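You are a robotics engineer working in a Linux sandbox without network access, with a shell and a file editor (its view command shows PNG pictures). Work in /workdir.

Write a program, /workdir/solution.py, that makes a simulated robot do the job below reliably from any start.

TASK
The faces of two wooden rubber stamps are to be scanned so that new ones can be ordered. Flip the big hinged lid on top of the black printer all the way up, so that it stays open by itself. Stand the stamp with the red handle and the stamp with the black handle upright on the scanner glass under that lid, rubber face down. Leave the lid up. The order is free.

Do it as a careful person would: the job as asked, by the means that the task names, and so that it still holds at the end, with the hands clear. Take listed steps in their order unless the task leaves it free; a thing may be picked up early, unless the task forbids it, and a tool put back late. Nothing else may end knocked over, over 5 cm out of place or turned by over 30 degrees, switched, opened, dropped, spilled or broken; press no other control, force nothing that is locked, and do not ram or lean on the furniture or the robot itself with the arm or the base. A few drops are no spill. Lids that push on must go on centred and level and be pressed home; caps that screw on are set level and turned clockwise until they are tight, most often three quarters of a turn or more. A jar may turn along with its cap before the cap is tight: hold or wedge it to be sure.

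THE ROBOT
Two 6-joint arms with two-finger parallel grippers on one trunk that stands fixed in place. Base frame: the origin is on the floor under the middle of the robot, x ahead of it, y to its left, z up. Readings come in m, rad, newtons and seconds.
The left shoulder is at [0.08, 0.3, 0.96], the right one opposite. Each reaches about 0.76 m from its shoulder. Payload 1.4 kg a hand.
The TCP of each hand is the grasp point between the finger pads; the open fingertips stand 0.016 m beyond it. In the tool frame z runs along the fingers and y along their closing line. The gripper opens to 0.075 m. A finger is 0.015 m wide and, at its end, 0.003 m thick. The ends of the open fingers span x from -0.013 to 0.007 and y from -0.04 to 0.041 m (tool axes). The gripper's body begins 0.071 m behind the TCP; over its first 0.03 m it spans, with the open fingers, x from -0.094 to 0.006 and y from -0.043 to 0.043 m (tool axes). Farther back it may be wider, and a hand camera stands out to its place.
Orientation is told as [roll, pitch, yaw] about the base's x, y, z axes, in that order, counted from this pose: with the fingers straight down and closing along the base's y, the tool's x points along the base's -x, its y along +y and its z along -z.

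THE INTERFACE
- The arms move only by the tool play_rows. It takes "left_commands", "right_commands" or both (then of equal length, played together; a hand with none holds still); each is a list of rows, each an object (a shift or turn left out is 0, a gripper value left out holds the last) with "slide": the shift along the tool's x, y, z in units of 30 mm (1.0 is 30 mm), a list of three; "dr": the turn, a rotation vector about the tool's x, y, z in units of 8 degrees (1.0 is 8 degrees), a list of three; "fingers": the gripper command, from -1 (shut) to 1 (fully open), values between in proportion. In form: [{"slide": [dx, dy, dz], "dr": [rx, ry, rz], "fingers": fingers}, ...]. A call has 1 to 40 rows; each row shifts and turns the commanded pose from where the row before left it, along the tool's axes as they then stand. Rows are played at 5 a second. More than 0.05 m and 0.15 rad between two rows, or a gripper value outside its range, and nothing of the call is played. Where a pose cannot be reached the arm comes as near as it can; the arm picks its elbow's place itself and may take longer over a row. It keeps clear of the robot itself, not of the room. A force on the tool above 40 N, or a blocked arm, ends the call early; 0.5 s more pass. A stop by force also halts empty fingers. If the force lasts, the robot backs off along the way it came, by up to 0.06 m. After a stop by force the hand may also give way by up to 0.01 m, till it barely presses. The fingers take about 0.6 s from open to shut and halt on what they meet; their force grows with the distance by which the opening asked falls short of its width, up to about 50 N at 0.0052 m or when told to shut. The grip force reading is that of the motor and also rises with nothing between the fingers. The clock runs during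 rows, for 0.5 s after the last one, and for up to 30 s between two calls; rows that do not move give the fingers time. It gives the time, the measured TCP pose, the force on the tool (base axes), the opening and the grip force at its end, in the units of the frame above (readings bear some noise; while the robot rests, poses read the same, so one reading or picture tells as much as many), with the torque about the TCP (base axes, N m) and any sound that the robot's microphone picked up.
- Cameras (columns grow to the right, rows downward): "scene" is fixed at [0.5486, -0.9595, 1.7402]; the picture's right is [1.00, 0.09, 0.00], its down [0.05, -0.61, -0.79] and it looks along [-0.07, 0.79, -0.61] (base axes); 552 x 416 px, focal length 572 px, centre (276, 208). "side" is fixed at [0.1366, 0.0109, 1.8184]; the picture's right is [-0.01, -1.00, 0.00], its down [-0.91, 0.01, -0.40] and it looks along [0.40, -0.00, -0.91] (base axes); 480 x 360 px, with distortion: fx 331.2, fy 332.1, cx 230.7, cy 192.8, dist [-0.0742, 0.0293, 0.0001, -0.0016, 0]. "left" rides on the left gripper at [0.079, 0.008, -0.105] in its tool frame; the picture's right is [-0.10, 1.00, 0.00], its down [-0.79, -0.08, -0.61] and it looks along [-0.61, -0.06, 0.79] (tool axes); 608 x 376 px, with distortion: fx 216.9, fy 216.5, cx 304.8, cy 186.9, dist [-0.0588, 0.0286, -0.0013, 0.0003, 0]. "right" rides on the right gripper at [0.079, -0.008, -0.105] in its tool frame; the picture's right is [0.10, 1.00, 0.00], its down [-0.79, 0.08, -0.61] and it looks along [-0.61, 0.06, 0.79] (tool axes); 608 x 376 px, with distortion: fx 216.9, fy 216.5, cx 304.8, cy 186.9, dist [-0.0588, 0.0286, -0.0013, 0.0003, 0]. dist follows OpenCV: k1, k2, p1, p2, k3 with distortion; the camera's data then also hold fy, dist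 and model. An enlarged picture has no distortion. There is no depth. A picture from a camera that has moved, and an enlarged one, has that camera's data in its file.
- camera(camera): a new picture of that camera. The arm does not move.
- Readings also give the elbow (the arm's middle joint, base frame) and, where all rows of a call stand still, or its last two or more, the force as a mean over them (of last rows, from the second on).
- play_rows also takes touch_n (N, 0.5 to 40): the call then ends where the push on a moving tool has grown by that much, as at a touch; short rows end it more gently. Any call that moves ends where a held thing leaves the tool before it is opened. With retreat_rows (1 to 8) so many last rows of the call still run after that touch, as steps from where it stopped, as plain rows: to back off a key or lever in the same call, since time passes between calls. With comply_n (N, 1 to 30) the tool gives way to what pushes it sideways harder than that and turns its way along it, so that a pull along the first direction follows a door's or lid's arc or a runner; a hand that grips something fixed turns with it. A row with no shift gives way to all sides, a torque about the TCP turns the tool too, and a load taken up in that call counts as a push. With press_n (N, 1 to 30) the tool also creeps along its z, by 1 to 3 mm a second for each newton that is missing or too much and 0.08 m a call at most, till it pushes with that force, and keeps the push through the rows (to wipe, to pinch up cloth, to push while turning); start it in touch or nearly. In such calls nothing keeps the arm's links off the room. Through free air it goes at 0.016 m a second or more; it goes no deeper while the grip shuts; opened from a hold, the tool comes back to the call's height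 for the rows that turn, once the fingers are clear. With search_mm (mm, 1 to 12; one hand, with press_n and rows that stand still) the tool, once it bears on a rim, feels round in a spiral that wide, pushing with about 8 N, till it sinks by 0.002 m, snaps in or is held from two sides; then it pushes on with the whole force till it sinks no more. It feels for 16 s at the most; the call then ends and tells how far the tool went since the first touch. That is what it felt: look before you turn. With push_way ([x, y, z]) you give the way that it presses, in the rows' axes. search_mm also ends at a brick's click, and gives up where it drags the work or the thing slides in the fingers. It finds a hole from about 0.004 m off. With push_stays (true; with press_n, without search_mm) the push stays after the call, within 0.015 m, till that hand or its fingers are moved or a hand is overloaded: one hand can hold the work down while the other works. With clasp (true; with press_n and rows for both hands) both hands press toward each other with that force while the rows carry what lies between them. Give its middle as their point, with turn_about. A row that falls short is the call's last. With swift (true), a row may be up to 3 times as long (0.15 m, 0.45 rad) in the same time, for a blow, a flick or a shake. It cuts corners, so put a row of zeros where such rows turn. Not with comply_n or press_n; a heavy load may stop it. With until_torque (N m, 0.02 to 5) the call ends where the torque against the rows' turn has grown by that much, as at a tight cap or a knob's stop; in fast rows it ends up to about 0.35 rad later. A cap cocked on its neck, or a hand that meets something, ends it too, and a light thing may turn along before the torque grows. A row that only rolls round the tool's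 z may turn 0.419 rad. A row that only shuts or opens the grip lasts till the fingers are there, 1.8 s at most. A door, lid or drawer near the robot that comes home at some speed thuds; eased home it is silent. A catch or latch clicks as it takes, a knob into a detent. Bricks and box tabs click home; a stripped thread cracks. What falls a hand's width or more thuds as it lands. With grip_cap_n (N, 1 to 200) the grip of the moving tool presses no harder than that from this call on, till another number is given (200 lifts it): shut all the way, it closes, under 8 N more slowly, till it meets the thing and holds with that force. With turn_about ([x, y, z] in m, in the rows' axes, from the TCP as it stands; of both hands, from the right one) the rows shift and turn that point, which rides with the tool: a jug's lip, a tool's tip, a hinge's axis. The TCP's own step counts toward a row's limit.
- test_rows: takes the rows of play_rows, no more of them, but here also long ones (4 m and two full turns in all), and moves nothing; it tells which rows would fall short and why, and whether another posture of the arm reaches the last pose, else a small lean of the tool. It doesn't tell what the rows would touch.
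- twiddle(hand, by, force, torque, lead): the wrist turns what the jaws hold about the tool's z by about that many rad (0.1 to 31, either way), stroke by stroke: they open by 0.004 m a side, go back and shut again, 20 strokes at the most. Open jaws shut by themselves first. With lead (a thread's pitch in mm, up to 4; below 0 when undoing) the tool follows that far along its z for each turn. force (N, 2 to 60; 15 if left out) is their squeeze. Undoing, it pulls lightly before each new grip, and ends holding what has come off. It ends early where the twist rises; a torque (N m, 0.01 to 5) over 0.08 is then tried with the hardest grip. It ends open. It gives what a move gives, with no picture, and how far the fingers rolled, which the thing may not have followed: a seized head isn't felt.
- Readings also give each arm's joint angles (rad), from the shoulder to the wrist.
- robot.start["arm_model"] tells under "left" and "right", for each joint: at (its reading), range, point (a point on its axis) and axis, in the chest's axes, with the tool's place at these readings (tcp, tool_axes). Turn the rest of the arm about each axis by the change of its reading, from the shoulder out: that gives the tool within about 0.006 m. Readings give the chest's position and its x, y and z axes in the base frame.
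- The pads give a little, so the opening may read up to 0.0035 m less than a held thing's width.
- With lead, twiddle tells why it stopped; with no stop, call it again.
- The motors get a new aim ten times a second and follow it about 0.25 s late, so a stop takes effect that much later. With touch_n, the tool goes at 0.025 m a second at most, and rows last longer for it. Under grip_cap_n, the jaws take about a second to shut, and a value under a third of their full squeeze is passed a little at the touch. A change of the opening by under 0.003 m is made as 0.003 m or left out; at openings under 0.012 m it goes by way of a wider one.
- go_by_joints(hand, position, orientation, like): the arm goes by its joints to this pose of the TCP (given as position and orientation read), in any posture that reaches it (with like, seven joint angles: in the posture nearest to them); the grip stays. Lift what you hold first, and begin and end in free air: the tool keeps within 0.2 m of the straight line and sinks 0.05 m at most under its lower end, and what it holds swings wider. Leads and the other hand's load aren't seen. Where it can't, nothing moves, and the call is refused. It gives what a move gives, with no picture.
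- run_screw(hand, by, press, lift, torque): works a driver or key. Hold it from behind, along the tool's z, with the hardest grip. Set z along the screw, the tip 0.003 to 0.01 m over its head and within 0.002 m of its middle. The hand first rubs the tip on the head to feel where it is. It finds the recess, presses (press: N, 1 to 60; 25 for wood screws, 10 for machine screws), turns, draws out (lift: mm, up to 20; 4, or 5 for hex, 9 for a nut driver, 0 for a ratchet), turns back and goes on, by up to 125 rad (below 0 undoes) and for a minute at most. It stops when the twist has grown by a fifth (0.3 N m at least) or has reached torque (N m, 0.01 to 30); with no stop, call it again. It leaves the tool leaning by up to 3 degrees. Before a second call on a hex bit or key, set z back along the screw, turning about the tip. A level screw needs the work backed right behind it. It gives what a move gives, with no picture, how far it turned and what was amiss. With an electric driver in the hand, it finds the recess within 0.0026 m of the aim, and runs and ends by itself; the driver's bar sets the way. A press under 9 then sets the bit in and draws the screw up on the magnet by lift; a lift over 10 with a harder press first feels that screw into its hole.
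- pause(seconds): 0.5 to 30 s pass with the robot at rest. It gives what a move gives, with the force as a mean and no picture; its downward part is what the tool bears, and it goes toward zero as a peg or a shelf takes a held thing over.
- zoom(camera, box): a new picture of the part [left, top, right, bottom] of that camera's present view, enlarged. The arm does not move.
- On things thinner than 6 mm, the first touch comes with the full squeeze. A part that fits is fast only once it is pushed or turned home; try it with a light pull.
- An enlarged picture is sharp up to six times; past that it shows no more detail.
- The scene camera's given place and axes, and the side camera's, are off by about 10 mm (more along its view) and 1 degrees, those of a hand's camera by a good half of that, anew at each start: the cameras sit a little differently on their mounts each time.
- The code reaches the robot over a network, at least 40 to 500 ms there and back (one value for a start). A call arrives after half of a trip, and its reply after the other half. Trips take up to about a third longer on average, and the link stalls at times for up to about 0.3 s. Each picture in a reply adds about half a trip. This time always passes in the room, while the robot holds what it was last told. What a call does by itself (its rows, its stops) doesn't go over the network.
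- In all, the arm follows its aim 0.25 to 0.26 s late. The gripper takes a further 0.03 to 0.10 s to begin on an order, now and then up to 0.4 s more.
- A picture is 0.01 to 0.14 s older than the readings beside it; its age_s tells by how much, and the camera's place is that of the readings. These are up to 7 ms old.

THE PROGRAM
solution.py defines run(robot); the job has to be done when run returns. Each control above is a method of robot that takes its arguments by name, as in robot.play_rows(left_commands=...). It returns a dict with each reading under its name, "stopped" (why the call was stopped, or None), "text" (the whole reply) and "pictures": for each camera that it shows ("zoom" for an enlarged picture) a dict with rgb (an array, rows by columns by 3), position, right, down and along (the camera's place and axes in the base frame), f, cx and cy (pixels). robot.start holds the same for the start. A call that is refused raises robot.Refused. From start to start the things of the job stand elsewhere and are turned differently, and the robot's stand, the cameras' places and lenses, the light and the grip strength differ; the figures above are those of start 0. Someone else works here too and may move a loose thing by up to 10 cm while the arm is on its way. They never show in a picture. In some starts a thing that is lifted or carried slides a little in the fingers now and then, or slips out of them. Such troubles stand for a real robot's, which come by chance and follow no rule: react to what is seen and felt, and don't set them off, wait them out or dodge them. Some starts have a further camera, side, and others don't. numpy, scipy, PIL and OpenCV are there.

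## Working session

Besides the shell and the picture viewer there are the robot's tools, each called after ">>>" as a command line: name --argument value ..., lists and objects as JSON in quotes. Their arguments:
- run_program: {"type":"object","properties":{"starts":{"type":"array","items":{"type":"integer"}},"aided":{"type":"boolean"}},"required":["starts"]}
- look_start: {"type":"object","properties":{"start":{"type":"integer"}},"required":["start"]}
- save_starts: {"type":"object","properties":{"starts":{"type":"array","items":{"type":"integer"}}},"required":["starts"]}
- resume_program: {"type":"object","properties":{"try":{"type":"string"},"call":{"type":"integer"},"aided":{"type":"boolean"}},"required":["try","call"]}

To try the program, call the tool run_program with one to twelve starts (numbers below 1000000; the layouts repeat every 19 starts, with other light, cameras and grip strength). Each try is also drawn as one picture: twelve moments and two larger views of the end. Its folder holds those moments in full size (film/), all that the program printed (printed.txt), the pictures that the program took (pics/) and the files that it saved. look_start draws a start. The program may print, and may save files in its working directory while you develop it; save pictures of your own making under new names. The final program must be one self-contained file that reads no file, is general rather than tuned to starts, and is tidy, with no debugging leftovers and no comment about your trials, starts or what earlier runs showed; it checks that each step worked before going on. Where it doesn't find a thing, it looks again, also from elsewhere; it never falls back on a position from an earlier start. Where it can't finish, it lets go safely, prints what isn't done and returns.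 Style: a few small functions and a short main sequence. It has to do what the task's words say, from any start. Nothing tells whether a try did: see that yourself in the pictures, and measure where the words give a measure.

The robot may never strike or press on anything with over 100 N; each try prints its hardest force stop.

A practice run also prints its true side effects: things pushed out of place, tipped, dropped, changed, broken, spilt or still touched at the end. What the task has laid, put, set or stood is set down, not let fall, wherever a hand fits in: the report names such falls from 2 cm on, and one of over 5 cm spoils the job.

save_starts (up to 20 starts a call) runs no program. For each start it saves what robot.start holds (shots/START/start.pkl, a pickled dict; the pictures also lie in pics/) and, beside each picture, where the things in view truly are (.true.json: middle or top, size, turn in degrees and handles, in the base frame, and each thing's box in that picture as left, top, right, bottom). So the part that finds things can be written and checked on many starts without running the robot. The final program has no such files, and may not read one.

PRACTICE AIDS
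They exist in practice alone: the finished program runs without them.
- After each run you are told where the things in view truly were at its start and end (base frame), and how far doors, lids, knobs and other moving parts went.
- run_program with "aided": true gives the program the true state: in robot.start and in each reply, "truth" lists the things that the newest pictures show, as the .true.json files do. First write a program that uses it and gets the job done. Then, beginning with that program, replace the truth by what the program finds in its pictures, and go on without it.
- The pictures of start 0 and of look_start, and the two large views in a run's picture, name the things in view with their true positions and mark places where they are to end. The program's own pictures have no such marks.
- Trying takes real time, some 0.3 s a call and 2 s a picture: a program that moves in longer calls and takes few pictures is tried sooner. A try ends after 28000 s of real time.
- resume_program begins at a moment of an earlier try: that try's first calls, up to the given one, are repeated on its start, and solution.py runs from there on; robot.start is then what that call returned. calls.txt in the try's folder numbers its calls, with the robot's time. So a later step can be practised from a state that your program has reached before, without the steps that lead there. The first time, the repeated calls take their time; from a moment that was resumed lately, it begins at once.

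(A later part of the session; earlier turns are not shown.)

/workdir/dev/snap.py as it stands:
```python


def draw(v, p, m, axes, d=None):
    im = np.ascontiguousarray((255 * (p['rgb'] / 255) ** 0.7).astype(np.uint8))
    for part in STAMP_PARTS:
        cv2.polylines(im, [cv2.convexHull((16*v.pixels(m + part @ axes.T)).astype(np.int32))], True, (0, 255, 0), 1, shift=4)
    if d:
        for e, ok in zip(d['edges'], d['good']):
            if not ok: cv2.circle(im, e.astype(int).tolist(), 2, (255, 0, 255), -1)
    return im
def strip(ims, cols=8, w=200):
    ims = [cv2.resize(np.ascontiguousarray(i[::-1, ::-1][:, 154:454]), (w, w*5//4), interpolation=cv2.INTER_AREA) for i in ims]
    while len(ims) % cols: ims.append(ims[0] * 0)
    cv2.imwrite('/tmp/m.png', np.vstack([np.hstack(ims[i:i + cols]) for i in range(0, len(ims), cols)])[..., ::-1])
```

```bash
cd /workdir; cat dev/main.py
```

```text
"""Flips the printer's scanner lid up and stands both rubber stamps on the glass.

The left hand's camera finds the lid's label, the glass and the stamps by colour and fits their
known shapes to the outlines. The right hand feels for the lid's edge and lifts it with one
fingertip. The left hand carries each stamp by its knob. Lengths are in m, angles in degrees.
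"""
import itertools
from collections import namedtuple

import cv2
import numpy as np
from scipy.optimize import least_squares
from scipy.spatial.transform import Rotation

UP = np.array([0.0, 0.0, 1.0])
DESK, GLASS, LID = 0.72, 0.842, 0.864  # heights of the three surfaces

# The printer's frame has its origin in the middle of the shut lid's top front edge.
LABEL_AT, LABEL_HALF = np.array([0.031, 0.11, 0.0]), (0.025, 0.0175, 0.0)
GLASS_AT, GLASS_HALF = np.array([0.124, 0.0, GLASS - LID]), (0.105, 0.13, 0.0)
BODY_AT, BODY_HALF = np.array([0.142, -0.032, -0.07]), (0.144, 0.182, 0.074)
HINGE = 0.255

# A stamp's wooden block, and how far its knob's ridge and its rubber face lie from the block's middle.
BLOCK_HALF, TO_KNOB, TO_FACE = (0.0248, 0.012, 0.0066), 0.043, 0.0115
HANDLE = [(0.0066, 0.0057), (0.03, 0.0046), (TO_KNOB, 0.0121), (0.0565, 0.0073)]  # heights and radii

# In the tool's frame: joint springs, the pads' middle, and balls (x, y, z, radius) around the low parts.
STIFFNESS = np.array([80.0, 80.0, 80.0, 10.0, 10.0, 10.0])
PADS, OPEN = np.array([-0.003, 0.0, 0.0]), 0.046
LOWER_TIP, SHUT_TIPS = np.array([-0.003, 0.03, 0.016]), np.array([0.0, 0.0, 0.016])
PRISING, LIFTING = (-18, 65, -87), (-18, 80, -87)  # heading, tilt and roll of the hand at the lid
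HAND = np.array([[0, 0.025, 0.016, 0.01], [0, -0.025, 0.016, 0.01], [0, 0.035, -0.05, 0.028],
                 [0, -0.035, -0.05, 0.028], [0.085, 0.008, -0.113, 0.04]])

Stamp = namedtuple("Stamp", "colour middle axes")


class Unfinished(Exception):
    """A step that could not be done."""


# ---------------------------------------------------------------- geometry

def spin(order, angles):
    return Rotation.from_euler(order, angles, degrees=True).as_matrix()


def aim(yaw, tilt, roll=0):
    """Tool axes with the fingers tilted from straight down toward the heading yaw."""
    return spin("ZY", [yaw, -tilt]) @ np.diag([-1.0, 1.0, -1.0]) @ spin("z", roll)


def heading(yaw):
    return spin("z", yaw)[:, 0]


def corners(half):
    return np.array(list(itertools.product((-1, 1), repeat=3))) * half


def rings(profile):
    return np.array([radius * heading(yaw) + height * UP for height, radius in profile for yaw in range(0, 360, 15)])


STAMP_PARTS = [corners(BLOCK_HALF), rings(HANDLE[:2]), rings(HANDLE[1:])]
STANDING = [spin("z", yaw) for yaw in range(0, 180, 45)]
LYING = [spin("z", yaw) @ tip for tip in (spin("x", 90), spin("y", 107)) for yaw in range(0, 360, 45)]


def box_distance(points, middle, half):
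    return np.linalg.norm((np.abs(points - middle) - half).clip(0), axis=-1)


class Frame:
    """A level frame, given by its origin and its heading."""

    def __init__(self, origin=(0, 0, 0), yaw=0.0):
        self.origin, self.yaw, self.axes = np.array(origin, float), yaw, spin("z", yaw)

    def world(self, points):
        return self.origin + np.asarray(points) @ self.axes.T

    def local(self, points):
        return (points - self.origin) @ self.axes


# ---------------------------------------------------------------- the arms

class Arm:
    """One arm. Its moves place the tool point `tip` and are told in the axes of `frame`."""

    def __init__(self, robot, hand):
        self.robot, self.hand, self.reading = robot, hand, robot.start
        model, chest = robot.start["arm_model"][hand], np.array(robot.start["chest position"])
        free = np.ptp(model["range"], axis=1) > 0
        self.zero, self.range = np.array(model["at"])[free], np.array(model["range"])[free]
        self.pivots = np.array(model["point"])[free] + chest
        self.shafts = np.array([a / np.linalg.norm(a) for a in np.array(model["axis"])[free]])
        self.rest = chest + model["tcp"], Rotation.from_matrix(np.transpose(model["tool_axes"])).as_matrix()
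        self.frame, self.tip, self.lens_shift = Frame(), PADS, np.zeros(3)
        self.command = self.pose()
        self.turn = self.command[1]

    def pose(self):
        place, angles = self.reading[self.hand + "_position"], self.reading[self.hand + "_orientation"]
        return np.array(place), spin("xyz", np.degrees(angles)) @ aim(0, 0)

    def at(self):
        place, axes = self.pose()
        return self.frame.local(place + axes @ self.tip)

    def width(self):
        return self.reading[self.hand + "_gripper_width"]

    def force(self):
        return self.reading[self.hand + "_ft_force"] @ self.frame.axes

    def bearing(self, point):
        x, y, _ = point - self.pivots[0]
        return np.degrees(np.arctan2(y, x))

    def forward(self, joints):
        """The tip's place, the tool's axes, and how both change with each joint."""
        turn, shift, pivots, shafts = np.eye(3), np.zeros(3), [], []
        for pivot, shaft, angle in zip(self.pivots, self.shafts, joints - self.zero):
            pivots.append(turn @ pivot + shift)
            shafts.append(turn @ shaft)
            turn = turn @ cv2.Rodrigues(shaft * angle)[0]
            shift = pivots[-1] - turn @ pivot
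        axes = turn @ self.rest[1]
        place = turn @ self.rest[0] + shift + axes @ self.tip
        return place, axes, np.hstack([np.cross(shafts, place - pivots), 0.2 * np.array(shafts)]).T

    def solve(self, point, axes):
        """Joint angles that bring the tip nearest to a pose, and by how much they miss it."""
        joints = self.zero
        for _ in range(100):
            place, turn, rates = self.forward(joints)
            miss = np.r_[point - place, 0.2 * Rotation.from_matrix(axes @ turn.T).as_rotvec()]
            if np.linalg.norm(miss) < 1e-4:
                break
            change = rates.T @ np.linalg.solve(rates @ rates.T + 1e-4 * np.eye(6), miss)
            joints = np.clip(joints + change * min(1, 0.4 / np.abs(change).max()), *(self.range + [0.005, -0.005]).T)
        return joints, np.linalg.norm(miss)

    def reaches(self, point, axes):
        """Whether the arm gets there with its elbow well bent; a stretched arm does not hold still."""
        joints, miss = self.solve(point, axes)
        return miss < 0.001 and joints[2] > np.radians(50)

    def strain(self, point, axes):
        """By how much, in m, a pose is out of reach or folds the arm onto itself."""
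        joints, miss = self.solve(point, axes)
        return miss + 0.25 * max(joints[2] - np.radians(157), 0)

    def move(self, point, turn=None, push=(0, 0, 0), step=0.03, opening=None, **options):
        """Goes straight to a pose, with the soft joints wound up so that the tip pushes with `push` N there."""
        self.turn = self.turn if turn is None else self.frame.axes @ turn
        joints, _ = self.solve(self.frame.world(point), self.turn)
        joints = joints + self.frame.axes @ push @ self.forward(joints)[2][:3] / STIFFNESS
        place, axes, _ = self.forward(np.clip(joints, *(self.range + [0.005, -0.005]).T))
        start, held = self.command
        self.command = place - axes @ self.tip, axes
        shift, twist = self.command[0] - start, Rotation.from_matrix(held.T @ axes).as_rotvec()
        count = int(np.clip(np.ceil(max(np.linalg.norm(shift) / step, np.linalg.norm(twist) / 0.12)), 1, 40))
        rows = [{"slide": (shift @ held @ cv2.Rodrigues(twist * k / count)[0] / count / 0.03).tolist(),
                 "dr": (np.degrees(twist) / count / 8).tolist()} for k in range(count)]
        return self.play(rows, opening, **options)

    def stand_by(self, point, yaw, tilt, opening=None):
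        """Goes to a pose in free air, drawn back toward the shoulder as far as the arm needs."""
        places = [point - back * heading(self.bearing(point)) for back in np.arange(0, 0.2, 0.015)]
        self.move(next((p for p in places if self.reaches(p, aim(yaw, tilt))), point), aim(yaw, tilt), opening=opening)

    def play(self, rows, opening=None, **options):
        """Plays rows, and tells whether they ran to their end."""
        if opening is not None:
            rows[0]["fingers"] = 2 * opening / 0.075 - 1
        self.reading = self.robot.play_rows(**{self.hand + "_commands": rows}, **options)
        short = self.reading["stopped"] or "out of reach" in self.reading["text"]
        if short:
            self.command = self.pose()
        return not short

    def grip(self, opening, **options):
        self.play([{}, {}], opening, **options)

    def look(self, box=None):
        if box is None:
            picture = self.robot.camera(camera=self.hand)["pictures"][self.hand]
        else:
            picture = self.robot.zoom(camera=self.hand, box=box)["pictures"]["zoom"]
        return View(picture, self.lens_shift)


# ---------------------------------------------------------------- seeing

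class View:
    """A picture with its camera's place, and its colours freed of their cast."""

    def __init__(self, picture, lens_shift):
        self.axes = np.array([picture["right"], picture["down"], picture["along"]])
        self.place = picture["position"] + lens_shift @ self.axes
        self.focal, self.bend = picture["f"], np.array(picture.get("dist", np.zeros(5)), float)
        self.lens = np.array([[self.focal, 0, picture["cx"]], [0, picture.get("fy", self.focal), picture["cy"]], [0, 0, 1]])
        rgb = cv2.GaussianBlur(picture["rgb"].astype(np.float32), (0, 0), 0.8) + 4
        usable = rgb[(rgb.max(2) > 30) & (rgb.max(2) < 245)]
        self.rgb = rgb / np.median(usable / usable[:, 1:2], axis=0)
        self.size = np.array(rgb.shape[1::-1])
        red, green, blue = self.rgb.transpose(2, 0, 1)
        warmth, hue = (red - blue) / (red + 5), (green - blue) / np.maximum(red - blue, 1)
        self.woodiness = ((warmth - 0.2) / 0.3).clip(0, 1) * (hue > 0.27) * (hue < 0.62) * (red > 30)
        self.wood, self.red = self.woodiness > 0.62, (warmth > 0.39) & (hue <= 0.27) & (red > 30)

    def flat(self, pixels):
        return cv2.undistortPoints(np.array(pixels, float).reshape(-1, 1, 2), self.lens, self.bend)[:, 0]

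    def ray(self, pixel):
        way = np.append(self.flat(pixel), 1) @ self.axes
        return way / np.linalg.norm(way)

    def on_level(self, pixel, height):
        way = self.ray(pixel)
        return self.place + way * (height - self.place[2]) / min(way[2], -0.02)

    def pixels(self, points):
        seen = (np.reshape(points, (-1, 3)) - self.place) @ self.axes.T
        return cv2.projectPoints(seen, np.zeros(3), np.zeros(3), self.lens, self.bend)[0][:, 0]

    def scale(self, point):
        """Pixels to the metre at a point."""
        return self.focal / max((point - self.place) @ self.axes[2], 0.02)

    def patch(self, point, radius):
        """Mask of the pixels that look at a ball."""
        mask = np.zeros(self.wood.shape, np.uint8)
        middle = self.pixels(point)[0].clip(-9999, 9999).astype(int)
        return cv2.circle(mask, middle.tolist(), int(radius * self.scale(point)) + 1, 1, -1) > 0

    def ring(self, outline, near, far):
        """Mask of a band round an outline."""
        outside = cv2.fillConvexPoly(np.ones(self.wood.shape, np.uint8), cv2.convexHull(outline), 0)
        distance = cv2.distanceTransform(outside, cv2.DIST_L2, 3)
        return (distance > near) & (distance <= far)

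    def box(self, point, radius):
        """A part of the picture, of the picture's own shape, that holds a ball."""
        half = self.size / self.size[1] * np.clip(radius * self.scale(point), self.size[1] / 12, self.size[1] / 2)
        middle = self.pixels(point)[0].clip(half, self.size - half)
        return np.r_[middle - half, middle + half].round().astype(int).tolist()

    def fit(self, outline, half, middle, poses):
        """Fits a box to the convex parts of an outline. Gives its middle, its axes and the misfit in m."""
        hull = cv2.convexHull(outline)
        rim = self.flat([p for p in outline[::1 + len(outline) // 160] if (p > 0).all() and (p < self.size - 1).all()
                         and cv2.pointPolygonTest(hull, p.tolist(), True) < 2])

        def placed(x, pose):
            return x[:3], Rotation.from_euler("zxy", x[3:]).as_matrix() @ pose

        def gaps(x, pose):
            place, axes = placed(x, pose)
            seen = (place + corners(half) @ axes.T - self.place) @ self.axes.T
            shape = seen[:, :2] / seen[:, 2:].clip(0.01)
            shape = shape[cv2.convexHull(shape.astype(np.float32), returnPoints=False)[:, 0]]
            normals = (np.roll(shape, -1, 0) - shape)[:, ::-1] * [1, -1]
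            normals /= np.linalg.norm(normals, axis=1, keepdims=True) + 1e-12
            outside = (rim @ normals.T - (shape * normals).sum(1)).max(1) * self.focal - 1
            return np.r_[outside / 1.5, x[4:] / 0.05]

        tries = [(least_squares(gaps, np.r_[middle, 0, 0, 0], args=(pose,), loss="soft_l1", max_nfev=40,
                                x_scale=[0.01] * 3 + [0.1] * 3), pose) for pose in poses]
        best, pose = min(tries, key=lambda t: t[0].cost)
        return *placed(best.x, pose), 1.5 * np.abs(best.fun).mean() / self.scale(best.x[:3])

    def match(self, middle, axes, reach):
        """Shifts a stamp's block to where its outline lies best on the wood's, and gives its middle."""
        margin = int(reach * self.scale(middle))
        wood, best = np.pad(self.woodiness.astype(np.float32), margin), (-1, middle)
        for share in 1 + np.linspace(-1, 1, 11) * reach / np.linalg.norm(middle - self.place):
            place = self.place + share * (middle - self.place)
            hull = cv2.convexHull((16 * self.pixels(place + STAMP_PARTS[0] @ axes.T)).astype(np.int32))
            shape = cv2.dilate(cv2.fillConvexPoly(np.zeros(self.wood.shape, np.float32), hull, 1, shift=4), None)
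            edge = shape - cv2.GaussianBlur(shape, (0, 0), margin / 6.5)
            _, score, _, shift = cv2.minMaxLoc(cv2.matchTemplate(wood, edge / (edge.clip(0).sum() + 1), cv2.TM_CCORR))
            if score > best[0]:
                best = score, place + (np.array(shift) - margin) @ self.axes[:2] / self.scale(place)
        return best[1]

    def silhouette(self, middle, axes):
        """Points along a stamp's outline in its own axes, their outward normals in the picture, and which are wood."""
        shapes = [self.pixels(middle + part @ axes.T).astype(np.float32) for part in STAMP_PARTS]
        orders, found = [cv2.convexHull(shape, returnPoints=False)[:, 0] for shape in shapes], []
        for part, shape, order in zip(STAMP_PARTS, shapes, orders):
            others = [s[o] for s, o in zip(shapes, orders) if s is not shape]
            for a, b in zip(order, np.roll(order, -1)):
                edge, length = shape[b] - shape[a], np.linalg.norm(shape[b] - shape[a])
< truncated lines 300-386 >
...0.45, 0.3, 1.1), 0, 35),
                             ((0.42, 0.0, 1.1), -50, 45)]:
        arm.stand_by(place, yaw, tilt)
        view = arm.look()
        outline = find_label(view)
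        if outline is None:
            continue
        label = view.on_level(outline.mean(0), LID)
        yaw = arm.bearing(label)
        arm.stand_by(label - 0.03 * heading(yaw) + 0.1 * UP, yaw, 38)
        view = arm.look()
        outline = find_label(view)
        if outline is None:
            continue
        label = view.on_level(outline.mean(0), LID)
        view = arm.look(view.box(label, 0.045))
        outline = find_label(view)
        if outline is not None:
            middle, axes, misfit = view.fit(outline, LABEL_HALF, label, [spin("z", a) for a in (-30, 0, 30)])
            if misfit < 0.0006:
                return printer_frame(arm, middle, axes, LABEL_AT)
    raise Unfinished("the printer's lid was not found")


def stamp_poses(view, place):
    """Fits of a stamp, first standing and then lying, to the wood that is seen in the direction of `place`."""
    distance = np.linalg.norm(place - view.place)
    for poses, thinnest, handicap in (STANDING, 0.0035 * view.scale(place), 0), (LYING, 3, 0.07):
        found = outlines(view.wood, 1e-4 * view.scale(place) ** 2, int(thinnest) | 1)
        for outline in sorted(found, key=lambda o: np.linalg.norm(o.mean(0) - view.pixels(place)))[:1]:
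            guess = view.place + view.ray(outline.mean(0)) * distance
            for pose in poses:
                middle, axes, misfit = view.fit(outline, BLOCK_HALF, guess, [pose])
                if misfit < 0.001 and np.linalg.norm(middle - guess) < 0.35 * distance:
                    score, middle, axes = view.snap(middle, axes)
                    yield score - handicap, middle, axes


def measure_stamp(view, place):
    """The stamp whose block is seen in the direction of `place`, or None."""
    best, stamp = 0.6, None
    for score, middle, axes in stamp_poses(view, place):
        if score > best:
            red = view.red[view.patch(middle + TO_KNOB * axes[:, 2], 0.009)]
            best, stamp = score, Stamp("red" if red.sum() > 0.3 * red.size else "black", middle, axes)
        if best > 0.8:
            break
    return stamp


def stamps_in_view(arm, place, within):
    """The stamps that are seen near a place and on its level, the nearest first."""
    view, stamps = arm.look(), []
    for outline in outlines(view.wood, 30):
        guess = view.on_level(outline.mean(0), place[2])
        area = cv2.contourArea(outline) / view.scale(guess) ** 2
        around = view.rgb[view.ring(outline, 3, 8)]
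        if np.linalg.norm(guess - place) < within and 1e-4 < area < 5e-3 and np.mean(around[:, 2] > 0.65 * around[:, 0]) > 0.55:
            stamps.append(measure_stamp(arm.look(view.box(guess + 0.012 * UP, 0.06)), guess))
    stamps = [s for s in stamps if s and abs(s.middle[2] - place[2]) < 0.06]
    return sorted(stamps, key=lambda s: np.linalg.norm(s.middle - place))


def follow(arm, stamp):
    """Finds a stamp again close to where it is expected, whatever lies behind it; or None."""
    view = arm.look(arm.look().box(stamp.middle + 0.02 * stamp.axes[:, 2], 0.055))
    score, middle, axes = view.snap(view.match(stamp.middle, stamp.axes, 0.028), stamp.axes)
    return Stamp(stamp.colour, middle, axes) if score > 0.55 else None


def survey_desk(arm, wanted):
    """The stamps on the desk by colour, looked for from one place after another."""
    stamps = {}
    for place, yaw, tilt in [((0.36, 0.26, 0.99), -10, 20), ((0.48, 0.25, 0.99), -15, 22), ((0.33, 0.15, 1.0), -30, 12),
                             ((0.42, 0.36, 1.0), 10, 15), ((0.42, 0.0, 1.02), -50, 15)]:
        arm.stand_by(place, yaw, tilt, opening=0)
        for stamp in stamps_in_view(arm, np.array([0.5, 0.18, DESK + TO_FACE]), 0.36):
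            stamps[stamp.colour] = stamp._replace(middle=np.append(stamp.middle[:2], DESK + TO_FACE))
        if wanted <= set(stamps):
            break
    return stamps


def survey_glass(arm, printer, spots):
    """The stamps that stand on the glass, by colour."""
    place = np.mean(spots, axis=0) + TO_FACE * UP
    yaw = arm.bearing(place)
    arm.stand_by(place - 0.11 * heading(yaw) + 0.18 * UP, yaw, 40, opening=0)
    return {s.colour: s for s in stamps_in_view(arm, place, 0.2)}


def lid_stands(arm, printer):
    """Whether the upright lid is seen, dark before the wall."""
    upper = printer.world([HINGE - 0.02, 0.08, 0.18])
    arm.move([0.42, 0.28, 1.05], aim(arm.bearing(upper) + 18, 58), opening=0)
    view = arm.look()
    return np.median(view.rgb[view.patch(upper, 0.02)]) < 0.5 * np.percentile(view.rgb, 70)


# ---------------------------------------------------------------- the lid

def touch_top(arm, y):
    """Height at which the fingertip comes to rest on the shut lid."""
    arm.move([0.035, y, 0.045], aim(*PRISING))
    arm.move([0.035, y, -0.035], step=0.006)
    top = arm.at()[2]
    arm.move([0.035, y, top + 0.03], step=0.015)
    return top


def touch_edge(arm, y, top):
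    """Creeps toward the lid's front edge. Gives where it is, or None if the lid stands open."""
    arm.move([-0.055, y, top + 0.025], aim(*PRISING), step=0.015, opening=0.06)
    arm.move([-0.046, y, top - 0.014], step=0.015)
    for x in np.arange(-0.036, 0.045, 0.004):
        arm.move([x, y, top - 0.014], step=0.003)
        if x - arm.at()[0] > 0.0052:
            return arm.at()[0]
    return None


def prise_lid(arm, y, top, edge):
    """Slides the fingertip into the slot under the lid and lifts ever harder, until the catch gives."""
    arm.move([edge + 0.005, y, top - 0.055], step=0.004)
    if arm.at()[2] < top - 0.033:
        return False
    arm.move(arm.at(), push=(8, 0, -2), step=0.004)
    seat = arm.at()[2]
    for lift in np.arange(3, 36, 1.5):
        x, _, z = arm.at()
        if not arm.move([x, y, z], push=(max(6, 0.4 * lift), 0, lift), step=0.008) or arm.at()[2] > seat + 0.015:
            return True
    return False


def lid_angle(arm, hinge):
    """The angle of a lid that rests on the fingertip."""
    x, _, z = arm.at() - hinge
    return np.degrees(np.arctan2(z, -x) + np.arcsin(0.018 / np.hypot(x, z)))


def under_lid(hinge, angle, radius):
    return hinge + spin("y", angle) @ [-radius, 0, -0.018]


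def swing_lid(arm, hinge, radius, until):
    """Pushes the lid round its hinge from below, as hard as it needs, with the hand ever more in line with the arm."""
    last = [12 + arm.bearing(arm.frame.world(under_lid(hinge, 80, radius))) - arm.frame.yaw, 100, -90]
    force = 3
    for _ in range(20):
        angle = min(lid_angle(arm, hinge) + 12, until + 4)
        share = np.clip((angle - 25) / 50, 0, 1)
        turn = aim(*((1 - share) * np.array(LIFTING) + share * np.array(last)))
        arm.move(under_lid(hinge, angle, radius), turn, push=force * spin("y", angle)[:, 2], step=0.012)
        force = np.clip(force + 0.3 * (angle - lid_angle(arm, hinge)), 0, 25)
        if lid_angle(arm, hinge) > until:
            return


def ease_home(arm, hinge):
    """Eases the lid against its stop, and tells whether the stop was felt."""
    (_, y, z), efforts = arm.at(), []
    for x in hinge[0] + np.arange(-0.039, -0.003, 0.003):
        moved = arm.move([x, y, z], step=0.0015)
        efforts.append([x - arm.at()[0], -arm.force()[0]])
        if len(efforts) > 1 and (not moved or (efforts[-1] - np.median(efforts[:-1], axis=0) > [0.0025, 8]).any()):
            return lid_angle(arm, hinge) > 81
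    return False


def raise_lid(arm, hinge):
    """Lifts the loose lid's edge, then gets well under the lid with shut fingers and pushes it upright."""
    if lid_angle(arm, hinge) < 20:
        arm.move(arm.at(), aim(*LIFTING), push=(4, 0, 2), step=0.012)
        arm.move(under_lid(hinge, lid_angle(arm, hinge), 0.21), push=(2, 0, 1), step=0.012)
        swing_lid(arm, hinge, 0.21, 21)
    arm.move([hinge[0] - 0.28, *arm.at()[1:]], aim(*LIFTING), step=0.015)
    arm.tip, hinge = SHUT_TIPS, hinge - [0, 0.02, 0]
    arm.move(under_lid(hinge, 9, 0.28), opening=0)
    arm.move(under_lid(hinge, 12, 0.2), step=0.015)
    swing_lid(arm, hinge, 0.18, 70)
    return ease_home(arm, hinge)


def open_lid(arm, watcher, printer):
    """Opens the lid with a hand that is turned on its side, while the other hand's camera checks the result."""
    arm.move([0.42, -0.2, 0.97], aim(0, 50, -45), opening=0.06)
    arm.frame, arm.tip = printer, LOWER_TIP
    middle = np.interp(printer.origin[0], [0.49, 0.59], [-0.04, -0.085])
    top, front, stops = touch_top(arm, middle), 0.0, 0
    for y in middle + np.array([0, -0.015, 0.015, -0.025, 0.025]):
        edge = touch_edge(arm, y, top)
        front = front if edge is None else edge
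        if edge is None or prise_lid(arm, y, top, edge):
            stops += raise_lid(arm, np.array([front + HINGE, y, top]))
        arm.move(arm.at() - [0.06, 0, 0], step=0.012)
        arm.tip = LOWER_TIP
        arm.move([-0.06, y, top + 0.12], aim(*PRISING))
        if stops and (stops > 1 or lid_stands(watcher, printer)):
            break
    arm.frame, arm.tip = Frame(), PADS
    arm.move([0.38, -0.32, 1.0], aim(0, 35))
    if stops < 2 and not lid_stands(watcher, printer):
        raise Unfinished("the lid is not up, and no stamp is on the glass")


# ---------------------------------------------------------------- the stamps

def plan_spot(arm, printer, taken):
    """A free place on the glass, and the least tilt of the hand that reaches it."""
    for tilt in range(46, 72, 2):
        x, y, _ = np.array(GLASS_HALF) - np.interp(tilt, [46, 62], [0.06, 0.042])
        spots = printer.world([GLASS_AT + [dx, dy, 0] for dx in np.arange(0.004 - x, x, 0.004)
                               for dy in np.arange(y - (0 if taken else 0.058), -y, -0.004)])
        way = heading(arm.bearing(printer.world(GLASS_AT + [-x, y, 0])))
        for other in taken:
            ahead, aside = (spots - other) @ way, (spots - other) @ np.cross(UP, way)
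            spots = spots[np.hypot(ahead.clip(None, 0), aside) > 0.069]
        spot = spots[np.argmin(spots @ way)]
        if arm.reaches(spot + 0.08 * UP, aim(arm.bearing(spot), tilt)):
            break
    return spot, tilt


def plan_grasp(arm, stamp, tilt, others, printer):
    """A score for the room that the hand has at a stamp, and the heading that gives it most."""
    knob, best = stamp.middle + TO_KNOB * UP, (-1, 0)
    for swing in (0, 12, -12, 24, -24, 36, -36, 48, -48, 60, -60):
        yaw = arm.bearing(knob) + swing
        balls = knob + HAND[:, :3] @ aim(yaw, tilt).T
        room = [box_distance(printer.local(balls), BODY_AT, BODY_HALF)]
        room += [box_distance(balls, other.middle + 0.022 * UP, (0.022, 0.022, 0.034)) for other in others]
        miss = arm.solve(knob - 0.015 * heading(yaw), aim(yaw, tilt))[1]
        best = max(best, (min((room - HAND[:, 3]).min(), 0) - 1e-4 * abs(swing) - 2 * miss, yaw))
    return best


def close_in(arm, stamp, tilt, others, printer):
    """Brings the open fingers round a stamp's knob, looking again at every step. Gives the stamp, or None."""
    yaw = arm.bearing(stamp.middle)
    arm.stand_by(stamp.middle + 0.15 * UP - 0.02 * heading(yaw), yaw, 25, opening=OPEN)
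    stamp = next(iter(stamps_in_view(arm, stamp.middle, 0.05)), None)
    if stamp is None:
        return None
    yaw = plan_grasp(arm, stamp, tilt, others, printer)[1]
    back = 0.03 * UP - 0.02 * heading(yaw)
    goal = stamp.middle + TO_KNOB * stamp.axes[:, 2] + back
    arm.move(goal + 2 * back, aim(yaw, tilt))
    arm.move(goal, step=0.015)
    for slack in (0, 1, 1, 1.3, 1.6, 2):
        stamp = follow(arm, stamp)
        if stamp is None:
            return None
        miss = stamp.middle + (TO_KNOB - 0.001) * stamp.axes[:, 2] - arm.at()
        if np.linalg.norm(miss @ arm.turn / [0.0035, 0.003, 0.006]) < slack:
            return stamp
        goal = goal + miss
        arm.move(goal + back, step=0.015)
        arm.move(goal, step=0.01)
    return None


def set_down(arm, goal):
    """Lowers the held stamp, from a little over `goal`, until the surface bears it."""
    goal = goal + 0.018 * UP
    arm.move(goal, step=0.005)
    free = np.clip(arm.at()[2] - goal[2], 0.003, 0.007)
    for _ in range(12):
        goal = goal - 0.004 * UP
        arm.move(goal, step=0.004)
        if arm.at()[2] - goal[2] > free + 0.006:
            break


def carry(arm, stamp, spot, tilt):
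    """Takes the stamp between the fingers to a spot on the glass and stands it there."""
    arm.grip(0.03)
    arm.grip(0, grip_cap_n=25)
    yaw, start, axes = arm.bearing(spot), arm.at(), arm.pose()[1]
    goal = spot + (start[2] - DESK + 0.003) * UP
    rise = np.append((start - 0.02 * heading(arm.bearing(start)))[:2], goal[2] + 0.045)
    for point, turn in [(start + 0.03 * UP, None), (rise, None), (goal - 0.11 * heading(yaw) + 0.04 * UP, aim(yaw, tilt)),
                        (goal - 0.035 * heading(yaw) + 0.035 * UP, None)]:
        if arm.width() < 0.006:
            return False
        arm.move(point, turn, step=0.015)
        change = arm.pose()[1] @ axes.T
        follow(arm, stamp._replace(middle=arm.at() + change @ (stamp.middle - start), axes=change @ stamp.axes))
    if arm.width() > 0.006:
        set_down(arm, goal)
    return arm.width() > 0.006


def withdraw(arm):
    """Opens the fingers and takes the hand up and away."""
    back = heading(arm.bearing(arm.at()))
    arm.grip(OPEN)
    arm.move(arm.at() + 0.045 * UP - 0.035 * back, step=0.008)
    arm.move(np.append(arm.at()[:2], 1.0) - 0.04 * back)


def place_stamps(arm, printer):
    placed, taken = {}, {}
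    for _ in range(6):
        stamps = survey_desk(arm, {"red", "black"} - set(placed))
        if not stamps:
            break
        taken = {c: p for c, p in taken.items() if c not in stamps}
        spot, tilt = plan_spot(arm, printer, list(taken.values()))
        others = {c: [s for s in stamps.values() if s.colour != c] for c in stamps}
        colour = max(stamps, key=lambda c: plan_grasp(arm, stamps[c], min(tilt, 63), others[c], printer))
        stamp = close_in(arm, stamps[colour], min(tilt, 63), others[colour], printer)
        if stamp and carry(arm, stamp, spot, tilt):
            taken[colour] = spot
        withdraw(arm)
        if stamp:
            placed = survey_glass(arm, printer, [spot])
        if len(placed) == 2:
            return
    raise Unfinished("not on the glass: the stamp with the " + " and the ".join({"red", "black"} - set(placed)) + " handle")


def run(robot):
    left, right = Arm(robot, "left"), Arm(robot, "right")
    try:
        calibrate_camera(left)
        printer = find_printer(left)
        left.move([0.36, 0.3, 1.0], aim(-10, 20))
        open_lid(right, left, printer)
        place_stamps(left, printer)
    except Unfinished as reason:
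        print("Not done:", reason)
    left.move([0.38, 0.3, 1.02], aim(0, 30))
```

```bash
cd /workdir; cat dev/wrap.py; echo ------; cat /tmp/t5.py; echo -----; cat dev/off.py; echo ----; cat dev/lg.sh dev/ll.sh; ls runs | tail -30
```

```text
import sys as _sys, pickle as _pickle
np.set_printoptions(precision=4, suppress=True, linewidth=220)
_LOG = open("log.txt", "w")
def _say(*a): print(*a, file=_LOG, flush=True)
def _truth(r):
    out = []
    for t in r.get("truth", []) or []:
        if t["name"] == "scanner lid": out.append(f"lid {t['now']} piv {t['pivot'][:2]}")
        if "stamp" in t["name"]: out.append(f"{t['name'][:4]} {t['centre']} y{t['yaw']:.0f} t{t['tilt']}")
    return " | ".join(out)
_play = Arm.play
def _logged_play(self, rows, opening=None, **options):
    f = _sys._getframe(2); cmd = self.command
    ok = _play(self, rows, opening, **options)
    r = self.reading; p, R = self.pose()
    _say(f"{f.f_code.co_name[:10]}:{f.f_lineno} t{r['t']:.0f}", self.at(), "e", np.round(1000 * (p - cmd[0]), 1), np.round(np.degrees(Rotation.from_matrix(R @ cmd[1].T).as_rotvec())), "F", np.round(r[self.hand + "_ft_force"]), "w", self.width(), "el%.0f" % np.degrees(r[self.hand + "_joint angles"][3]), (r["stopped"] or "")[:90], _truth(r))
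    return ok
Arm.play = _logged_play
_fit = View.fit
def _logged_fit(self, outline, half, middle, poses):
    m, a, e = _fit(self, outline, half, middle, poses)
    _say("   fit", _sys._getframe(1).f_code.co_name, m, "up", np.round(a[:, 2], 2), "yaw", round(np.degrees(np.arctan2(a[1, 0], a[0, 0]))), "misfit", round(e * 1000, 2))
    return m, a, e
View.fit = _logged_fit
def _spy(name, show):
    g = globals(); f = g[name]
    def w(*a, **k):
        out = f(*a, **k); _say("==", name, show(out, *a)); return out
    g[name] = w
_spy("calibrate_camera", lambda o, a: np.round(1000 * a.lens_shift, 1))
_spy("printer_frame", lambda o, *a: (o.origin, round(o.yaw, 1)))
_spy("plan_spot", lambda o, *a: o)
_spy("survey_desk", lambda o, *a: {k: v.middle for k, v in o.items()})
_spy("survey_glass", lambda o, *a: {k: v.middle for k, v in o.items()})
_spy("follow", lambda o, a, s: o and (o.colour, "shift", np.round(1000 * (o.middle - s.middle), 1), "knob-pads in tool", np.round(1000 * (o.middle + TO_KNOB * o.axes[:, 2] - a.at()) @ a.turn, 1)))
_match = View.match
def _logged_match(self, half, middle, axes, reach):
    m, sc = _match(self, half, middle, axes, reach)
    if reach < 0.01: _say("   match", m, round(sc, 2))
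    return m, sc
View.match = _logged_match
for _n in ("touch_top", "touch_edge", "prise_lid", "raise_lid", "lid_stands"): _spy(_n, lambda o, *a: o)
_spy("close_in", lambda o, *a: bool(o))
------
exec(open('dev/trackset.py').read()); exec(open('dev/snap.py').read())
from multiprocessing import Pool
import time
C=pickle.load(open('/tmp/C.pkl','rb')); used={c[1] for c in C}
Z=[z for r in sorted(glob.glob('runs/025_*'))+sorted(glob.glob('runs/026_*')) for z in sorted(glob.glob(r+'/pics/*zoom.png'))[1:] if z not in used]
_snap=View.snap; SC=[]
def sn(self,m,a):
    o=_snap(self,m,a); SC.append(round(float(o[0]),2)); return o
View.snap=sn
def job(z):
    p=load(z); v=View(p,np.zeros(3)); SC.clear(); t=time.time()
    place=v.place+v.ray(v.size/2)*v.focal*0.052/188
    s=measure_stamp(v,place)
    red=s and v.red[v.patch(s.middle + TO_KNOB * s.axes[:, 2], 0.009)].mean()
    return z,s,list(SC),time.time()-t,red
with Pool(2) as P: R=P.map(job,Z)
print(len(R), 'found',sum(r[1] is not None for r in R),'time',np.percentile([r[3] for r in R],[50,90,100]))
print('best scores',np.sort([max(r[2],default=0) for r in R]).tolist())
ims=[]
for z,s,sc,t,red in R:
    if (s and (max(sc)<0.8 or s.axes[2,2]<0.9)) or (not s and max(sc,default=0)>0.4):
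        p=load(z); v=View(p,np.zeros(3)); print(z[5:],sorted(sc)[::-1][:4],s and (s.colour,s.axes[:,2].round(2)))
        ims.append(draw(v,p,s.middle,s.axes) if s else p['rgb'])
strip(ims[:24])
-----
import json, glob, pickle, sys, os
exec(open('dev/main.py').read())
np.set_printoptions(precision=4, suppress=True, linewidth=220)
def load(f):
    j=json.load(open(f.replace('.png','.json')))
    j=j.get('camera',j) if isinstance(j.get('camera'),dict) else j
    p={k:(np.array(v) if isinstance(v,list) else v) for k,v in j.items()}
    p['rgb']=cv2.imread(f)[...,::-1].copy(); return p
def overlay(p,shift=np.zeros(3)):
    v=View(p,shift); im=(255*(p['rgb']/255)**0.7).astype(np.uint8)
    for m,c in ((v.wood,(0,255,0)),(v.red,(255,0,255))):
        cv2.drawContours(im,[o[:,None] for o in outlines(m,30)],-1,c,1)
    return im
def sheet(ims,cols,w=400,out='/tmp/m.png'):
    ims=[cv2.resize(np.ascontiguousarray(i[::-1,::-1]),(w,w*376//608),interpolation=cv2.INTER_AREA) for i in ims]
    while len(ims)%cols: ims.append(ims[0]*0)
    cv2.imwrite(out,np.vstack([np.hstack(ims[i:i+cols]) for i in range(0,len(ims),cols)])[...,::-1])
----
#!/bin/bash
# lg.sh run [from-pattern]
sed -n "/${2:-plan_spot}/,\$p" runs/$1/log.txt | sed -E 's/lid [-0-9.]+ piv \[[^]]*\] \|//; s/ F \[[^]]*\]//; s/\] \[[-0-9. ]*\] w/] w/; s/measure_stamp //; s/knob-pads in tool/kp/; s/array//g; s/  +/ /g' | cut -c1-${W:-200}
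#!/bin/bash
# lid log
for r in "$@"; do echo "### $r"; sed -n '/== touch_edge/,/survey_desk/p' runs/$r/log.txt | grep -v "^   fit\|^stand_by\|^lid_stands\|survey_desk\|^touch_edge" | sed -E 's/ \| (paid|true).*//; s/  +/ /g; s/stopped in row ([0-9]+) \(right hand\): /STOP\1 /; s/ w 0\.0[0-9]*//; s/swing_lid/sw/; s/prise_lid/pr/; s/piv \[([0-9.]+),[^]]*\]/\1/; s/\] \[[-0-9. ]*\] F/] F/' | awk '/^pr/{last=$0; n++; next} {if(last!=""){print n" x "last; last=""; n=0} print}' | cut -c1-${W:-190}; done
019_start12
019_start16
019_start2
019_start22
019_start36
020_start0
020_start2
021_start0
021_start1
021_start12
021_start3
021_start36
022_start36
023_start12
024_start12
025_start36
025_start40
025_start42
025_start43
025_start44
025_start45
025_start46
025_start47
026_start46
026_start48
026_start49
026_start50
026_start51
026_start53
027_start50
```

```bash
cd /workdir; sed -n 288,392p dev/main.py; cat dev/snap.py; cat dev/trackset.py; ls /tmp/*.py /tmp/*.pkl
```

```text
                best = score, place + (np.array(shift) - margin) @ self.axes[:2] / self.scale(place)
        return best[1]

    def silhouette(self, middle, axes):
        """Points along a stamp's outline in its own axes, their outward normals in the picture, and which are wood."""
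        shapes = [self.pixels(middle + part @ axes.T).astype(np.float32) for part in STAMP_PARTS]
        orders, found = [cv2.convexHull(shape, returnPoints=False)[:, 0] for shape in shapes], []
        for part, shape, order in zip(STAMP_PARTS, shapes, orders):
            others = [s[o] for s, o in zip(shapes, orders) if s is not shape]
            for a, b in zip(order, np.roll(order, -1)):
                edge, length = shape[b] - shape[a], np.linalg.norm(shape[b] - shape[a])
                for share in np.arange(3, min(length, 600), 6) / length:
                    if all(cv2.pointPolygonTest(o, (shape[a] + share * edge).tolist(), True) < -2 for o in others):
                        found.append([*part[a] + share * (part[b] - part[a]), *edge[::-1] * [1, -1] / length, shape is shapes[0]])
        found = np.reshape(found, (-1, 6))
        return found[:, :3], found[:, 3:5], found[:, 5] > 0

    def edges(self, pixels, normals, wooden, reach):
        """For each pixel the clearest edge near it along its normal, and how far it can be trusted."""
        layers, steps = np.dstack([np.log(self.rgb + 10), self.woodiness]), np.linspace(-1, 1, 41)
        lines = pixels[:, None] + normals[:, None] * steps[:, None] * reach
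        inner, outer = (cv2.remap(layers, (lines + side * normals[:, None]).astype(np.float32), None, cv2.INTER_LINEAR,
                                  borderMode=cv2.BORDER_REPLICATE) for side in (-2, 2))
        jumps = np.where(wooden[:, None], (inner - outer)[..., 3].clip(0), np.linalg.norm((inner - outer)[..., :3], axis=2))
        best = np.arange(len(lines)), (jumps * (1 - 0.5 * steps ** 2)).argmax(1)
        return lines[best], (jumps[best] / 0.3).clip(0, 1)

    def snap(self, middle, axes):
        """Pulls a stamp's outline onto the edges near it. Gives the share of it that they bear out, its middle and its axes."""
        for reach in np.array([0.005, 0.004, 0.003, 0.002, 0.002]) * self.scale(middle):
            points, normals, wooden = self.silhouette(middle, axes)
            if min(wooden.sum(), (~wooden).sum()) < 5:
                return 0, middle, axes
            edges, trust = self.edges(self.pixels(middle + points @ axes.T), normals, wooden, reach)

            def gaps(x):
                moved = self.pixels(middle + x[:3] + points @ (cv2.Rodrigues(x[3:])[0] @ axes).T)
                return np.r_[trust * ((moved - edges) * normals).sum(1), x[3:] / 0.05]

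            best = least_squares(gaps, np.zeros(6), loss="cauchy", f_scale=reach / 8, x_scale=[0.01] * 3 + [0.2] * 3, max_nfev=15)
            middle, axes = middle + best.x[:3], cv2.Rodrigues(best.x[3:])[0] @ axes
        good = (np.abs(best.fun[:-3]) < 0.0007 * self.scale(middle) * trust) & (trust > 0.5)
        return (good[wooden].mean() + good[~wooden].mean()) / 2, middle, axes


def outlines(mask, least, thinnest=3):
    """Outlines of the mask's patches of at least that many pixels, without thin spurs, the largest first."""
    brush = cv2.getStructuringElement(cv2.MORPH_ELLIPSE if thinnest > 3 else cv2.MORPH_RECT, (thinnest, thinnest))
    mask = cv2.morphologyEx(mask.astype(np.uint8), cv2.MORPH_OPEN, brush)
    found = cv2.findContours(mask, cv2.RETR_EXTERNAL, cv2.CHAIN_APPROX_NONE)[0]
    return sorted((c[:, 0] for c in found if cv2.contourArea(c) >= least), key=cv2.contourArea, reverse=True)


def calibrate_camera(arm):
    """Measures how the camera sits on its mount, from the open fingertips seen against the wall."""
    for yaw in (10, 25, 0):
        arm.move([0.42, 0.33, 1.0], aim(yaw, 65), opening=0.075)
        view, (place, axes) = arm.look(), arm.pose()
        tips = place + np.array([[0.005, -0.039, 0.016], [0.005, 0.039, 0.016]]) @ axes.T
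        across = []
        for u, v in view.pixels(tips).astype(int):
            window = view.rgb[v - 30:v + 30, u - 30:u + 30, 1]
            rows, columns = np.nonzero(window < (np.median(window[0]) + window.min()) / 2)
            end = rows <= rows.min() + 2
            way = view.ray([u - 30 + columns[end].mean(), v - 30 + rows.min()])
            across.append(np.eye(3) - np.outer(way, way))
        shift = np.linalg.solve(sum(across), sum(a @ (tip - view.place) for a, tip in zip(across, tips)))
        if np.linalg.norm(shift) < 0.02 and np.linalg.norm(across[0] @ (tips[0] - view.place - shift)) < 0.002:
            arm.lens_shift = view.axes @ shift
            return


def find_label(view):
    """The outline of the bright label with the orange heading on the black lid, or None."""
    red, _, blue = view.rgb.transpose(2, 0, 1)
    orange = blue < 0.75 * red
    for level in (130, 100, 170, 75):
        for outline in outlines(red > level, 20):
            area = cv2.contourArea(outline) / view.scale(view.on_level(outline.mean(0), LID)) ** 2
            if 1.5e-4 < area < 4e-3:
                inside, around = view.ring(outline, -1, 0), view.ring(outline, 2, 4 + len(outline) / 40)
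                on_black = np.percentile(red[around], 80) < 0.5 * np.median(red[inside]) and orange[around].mean() < 0.1
                if on_black and 0.1 < orange[inside].mean() < 0.6:
                    return outline
    return None


def printer_frame(arm, middle, axes, part_at):
    """The printer's frame from the fitted pose of one of its level parts."""
    yaw = (np.degrees(np.arctan2(axes[1, 0], axes[0, 0])) + 90) % 180 - 90
    level = Rotation.align_vectors([UP], [axes[:, 2]])[0].as_matrix()
    origin = arm.at() + level @ (middle - arm.at()) - spin("z", yaw) @ part_at
    return Frame([origin[0], origin[1], LID], yaw)


def find_printer(arm):
    """Spots the label from afar and then measures it from close by."""
    for place, yaw, tilt in [((0.42, 0.22, 1.05), -30, 45), ((0.42, 0.08, 1.08), -25, 40), ((0.45, 0.3, 1.1), 0, 35),
                             ((0.42, 0.0, 1.1), -50, 45)]:
        arm.stand_by(place, yaw, tilt)
        view = arm.look()
        outline = find_label(view)
        if outline is None:
            continue
        label = view.on_level(outline.mean(0), LID)


def draw(v, p, m, axes, d=None):
    im = np.ascontiguousarray((255 * (p['rgb'] / 255) ** 0.7).astype(np.uint8))
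    for part in STAMP_PARTS:
        cv2.polylines(im, [cv2.convexHull((16*v.pixels(m + part @ axes.T)).astype(np.int32))], True, (0, 255, 0), 1, shift=4)
    if d:
        for e, ok in zip(d['edges'], d['good']):
            if not ok: cv2.circle(im, e.astype(int).tolist(), 2, (255, 0, 255), -1)
    return im
def strip(ims, cols=8, w=200):
    ims = [cv2.resize(np.ascontiguousarray(i[::-1, ::-1][:, 154:454]), (w, w*5//4), interpolation=cv2.INTER_AREA) for i in ims]
    while len(ims) % cols: ims.append(ims[0] * 0)
    cv2.imwrite('/tmp/m.png', np.vstack([np.hstack(ims[i:i + cols]) for i in range(0, len(ims), cols)])[..., ::-1])
# builds a list of (zoom picture, lens shift, prior middle, axes, result) from logged follow calls
exec(open('dev/off.py').read())
import re
def nums(s): return np.array(re.findall(r'-?\d+\.?\d*(?:e-?\d+)?',s),float)
def cases(run):
    zs=sorted(glob.glob(f'runs/{run}/pics/*zoom.png')); tm={}
    for l in open(f'runs/{run}/calls.txt'):
        a=l.split()
        if a[3]=='zoom': tm[len(tm)]=float(a[1])
    out=[]; shift=np.zeros(3); axes=None; held=False; t=0
    for l in open(f'runs/{run}/log.txt').read().splitlines():
        if l.startswith('== calibrate'): shift=nums(l)/1000
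        if l.startswith('carry'): held=True
        if l.startswith('close_in'): held=False
        m=re.match(r'\w+:\d+ t(\d+)',l)
        if m: t=int(m[1])
        if l.startswith('   fit'):
            n=nums(l[l.index('['):])
            if n[-1]<0.4:
                up=n[3:6]/np.linalg.norm(n[3:6]); x=heading(n[6]); x[2]=-(x[:2]@up[:2])/up[2]; x/=np.linalg.norm(x)
                axes=np.c_[x,np.cross(up,x),up]; prior=n[:3]
        if l.startswith('   match'):
            k=min(tm,key=lambda k:abs(tm[k]-t-0.3)); n=nums(l)
            out.append((zs[k],shift,prior,axes,n[:3],n[3],held))
            prior=n[:3]
    return out
/tmp/C.pkl
/tmp/a.py
/tmp/c.py
/tmp/exp.py
/tmp/t.py
/tmp/t2.py
/tmp/t3.py
/tmp/t4.py
/tmp/t5.py
/tmp/t6.py
```

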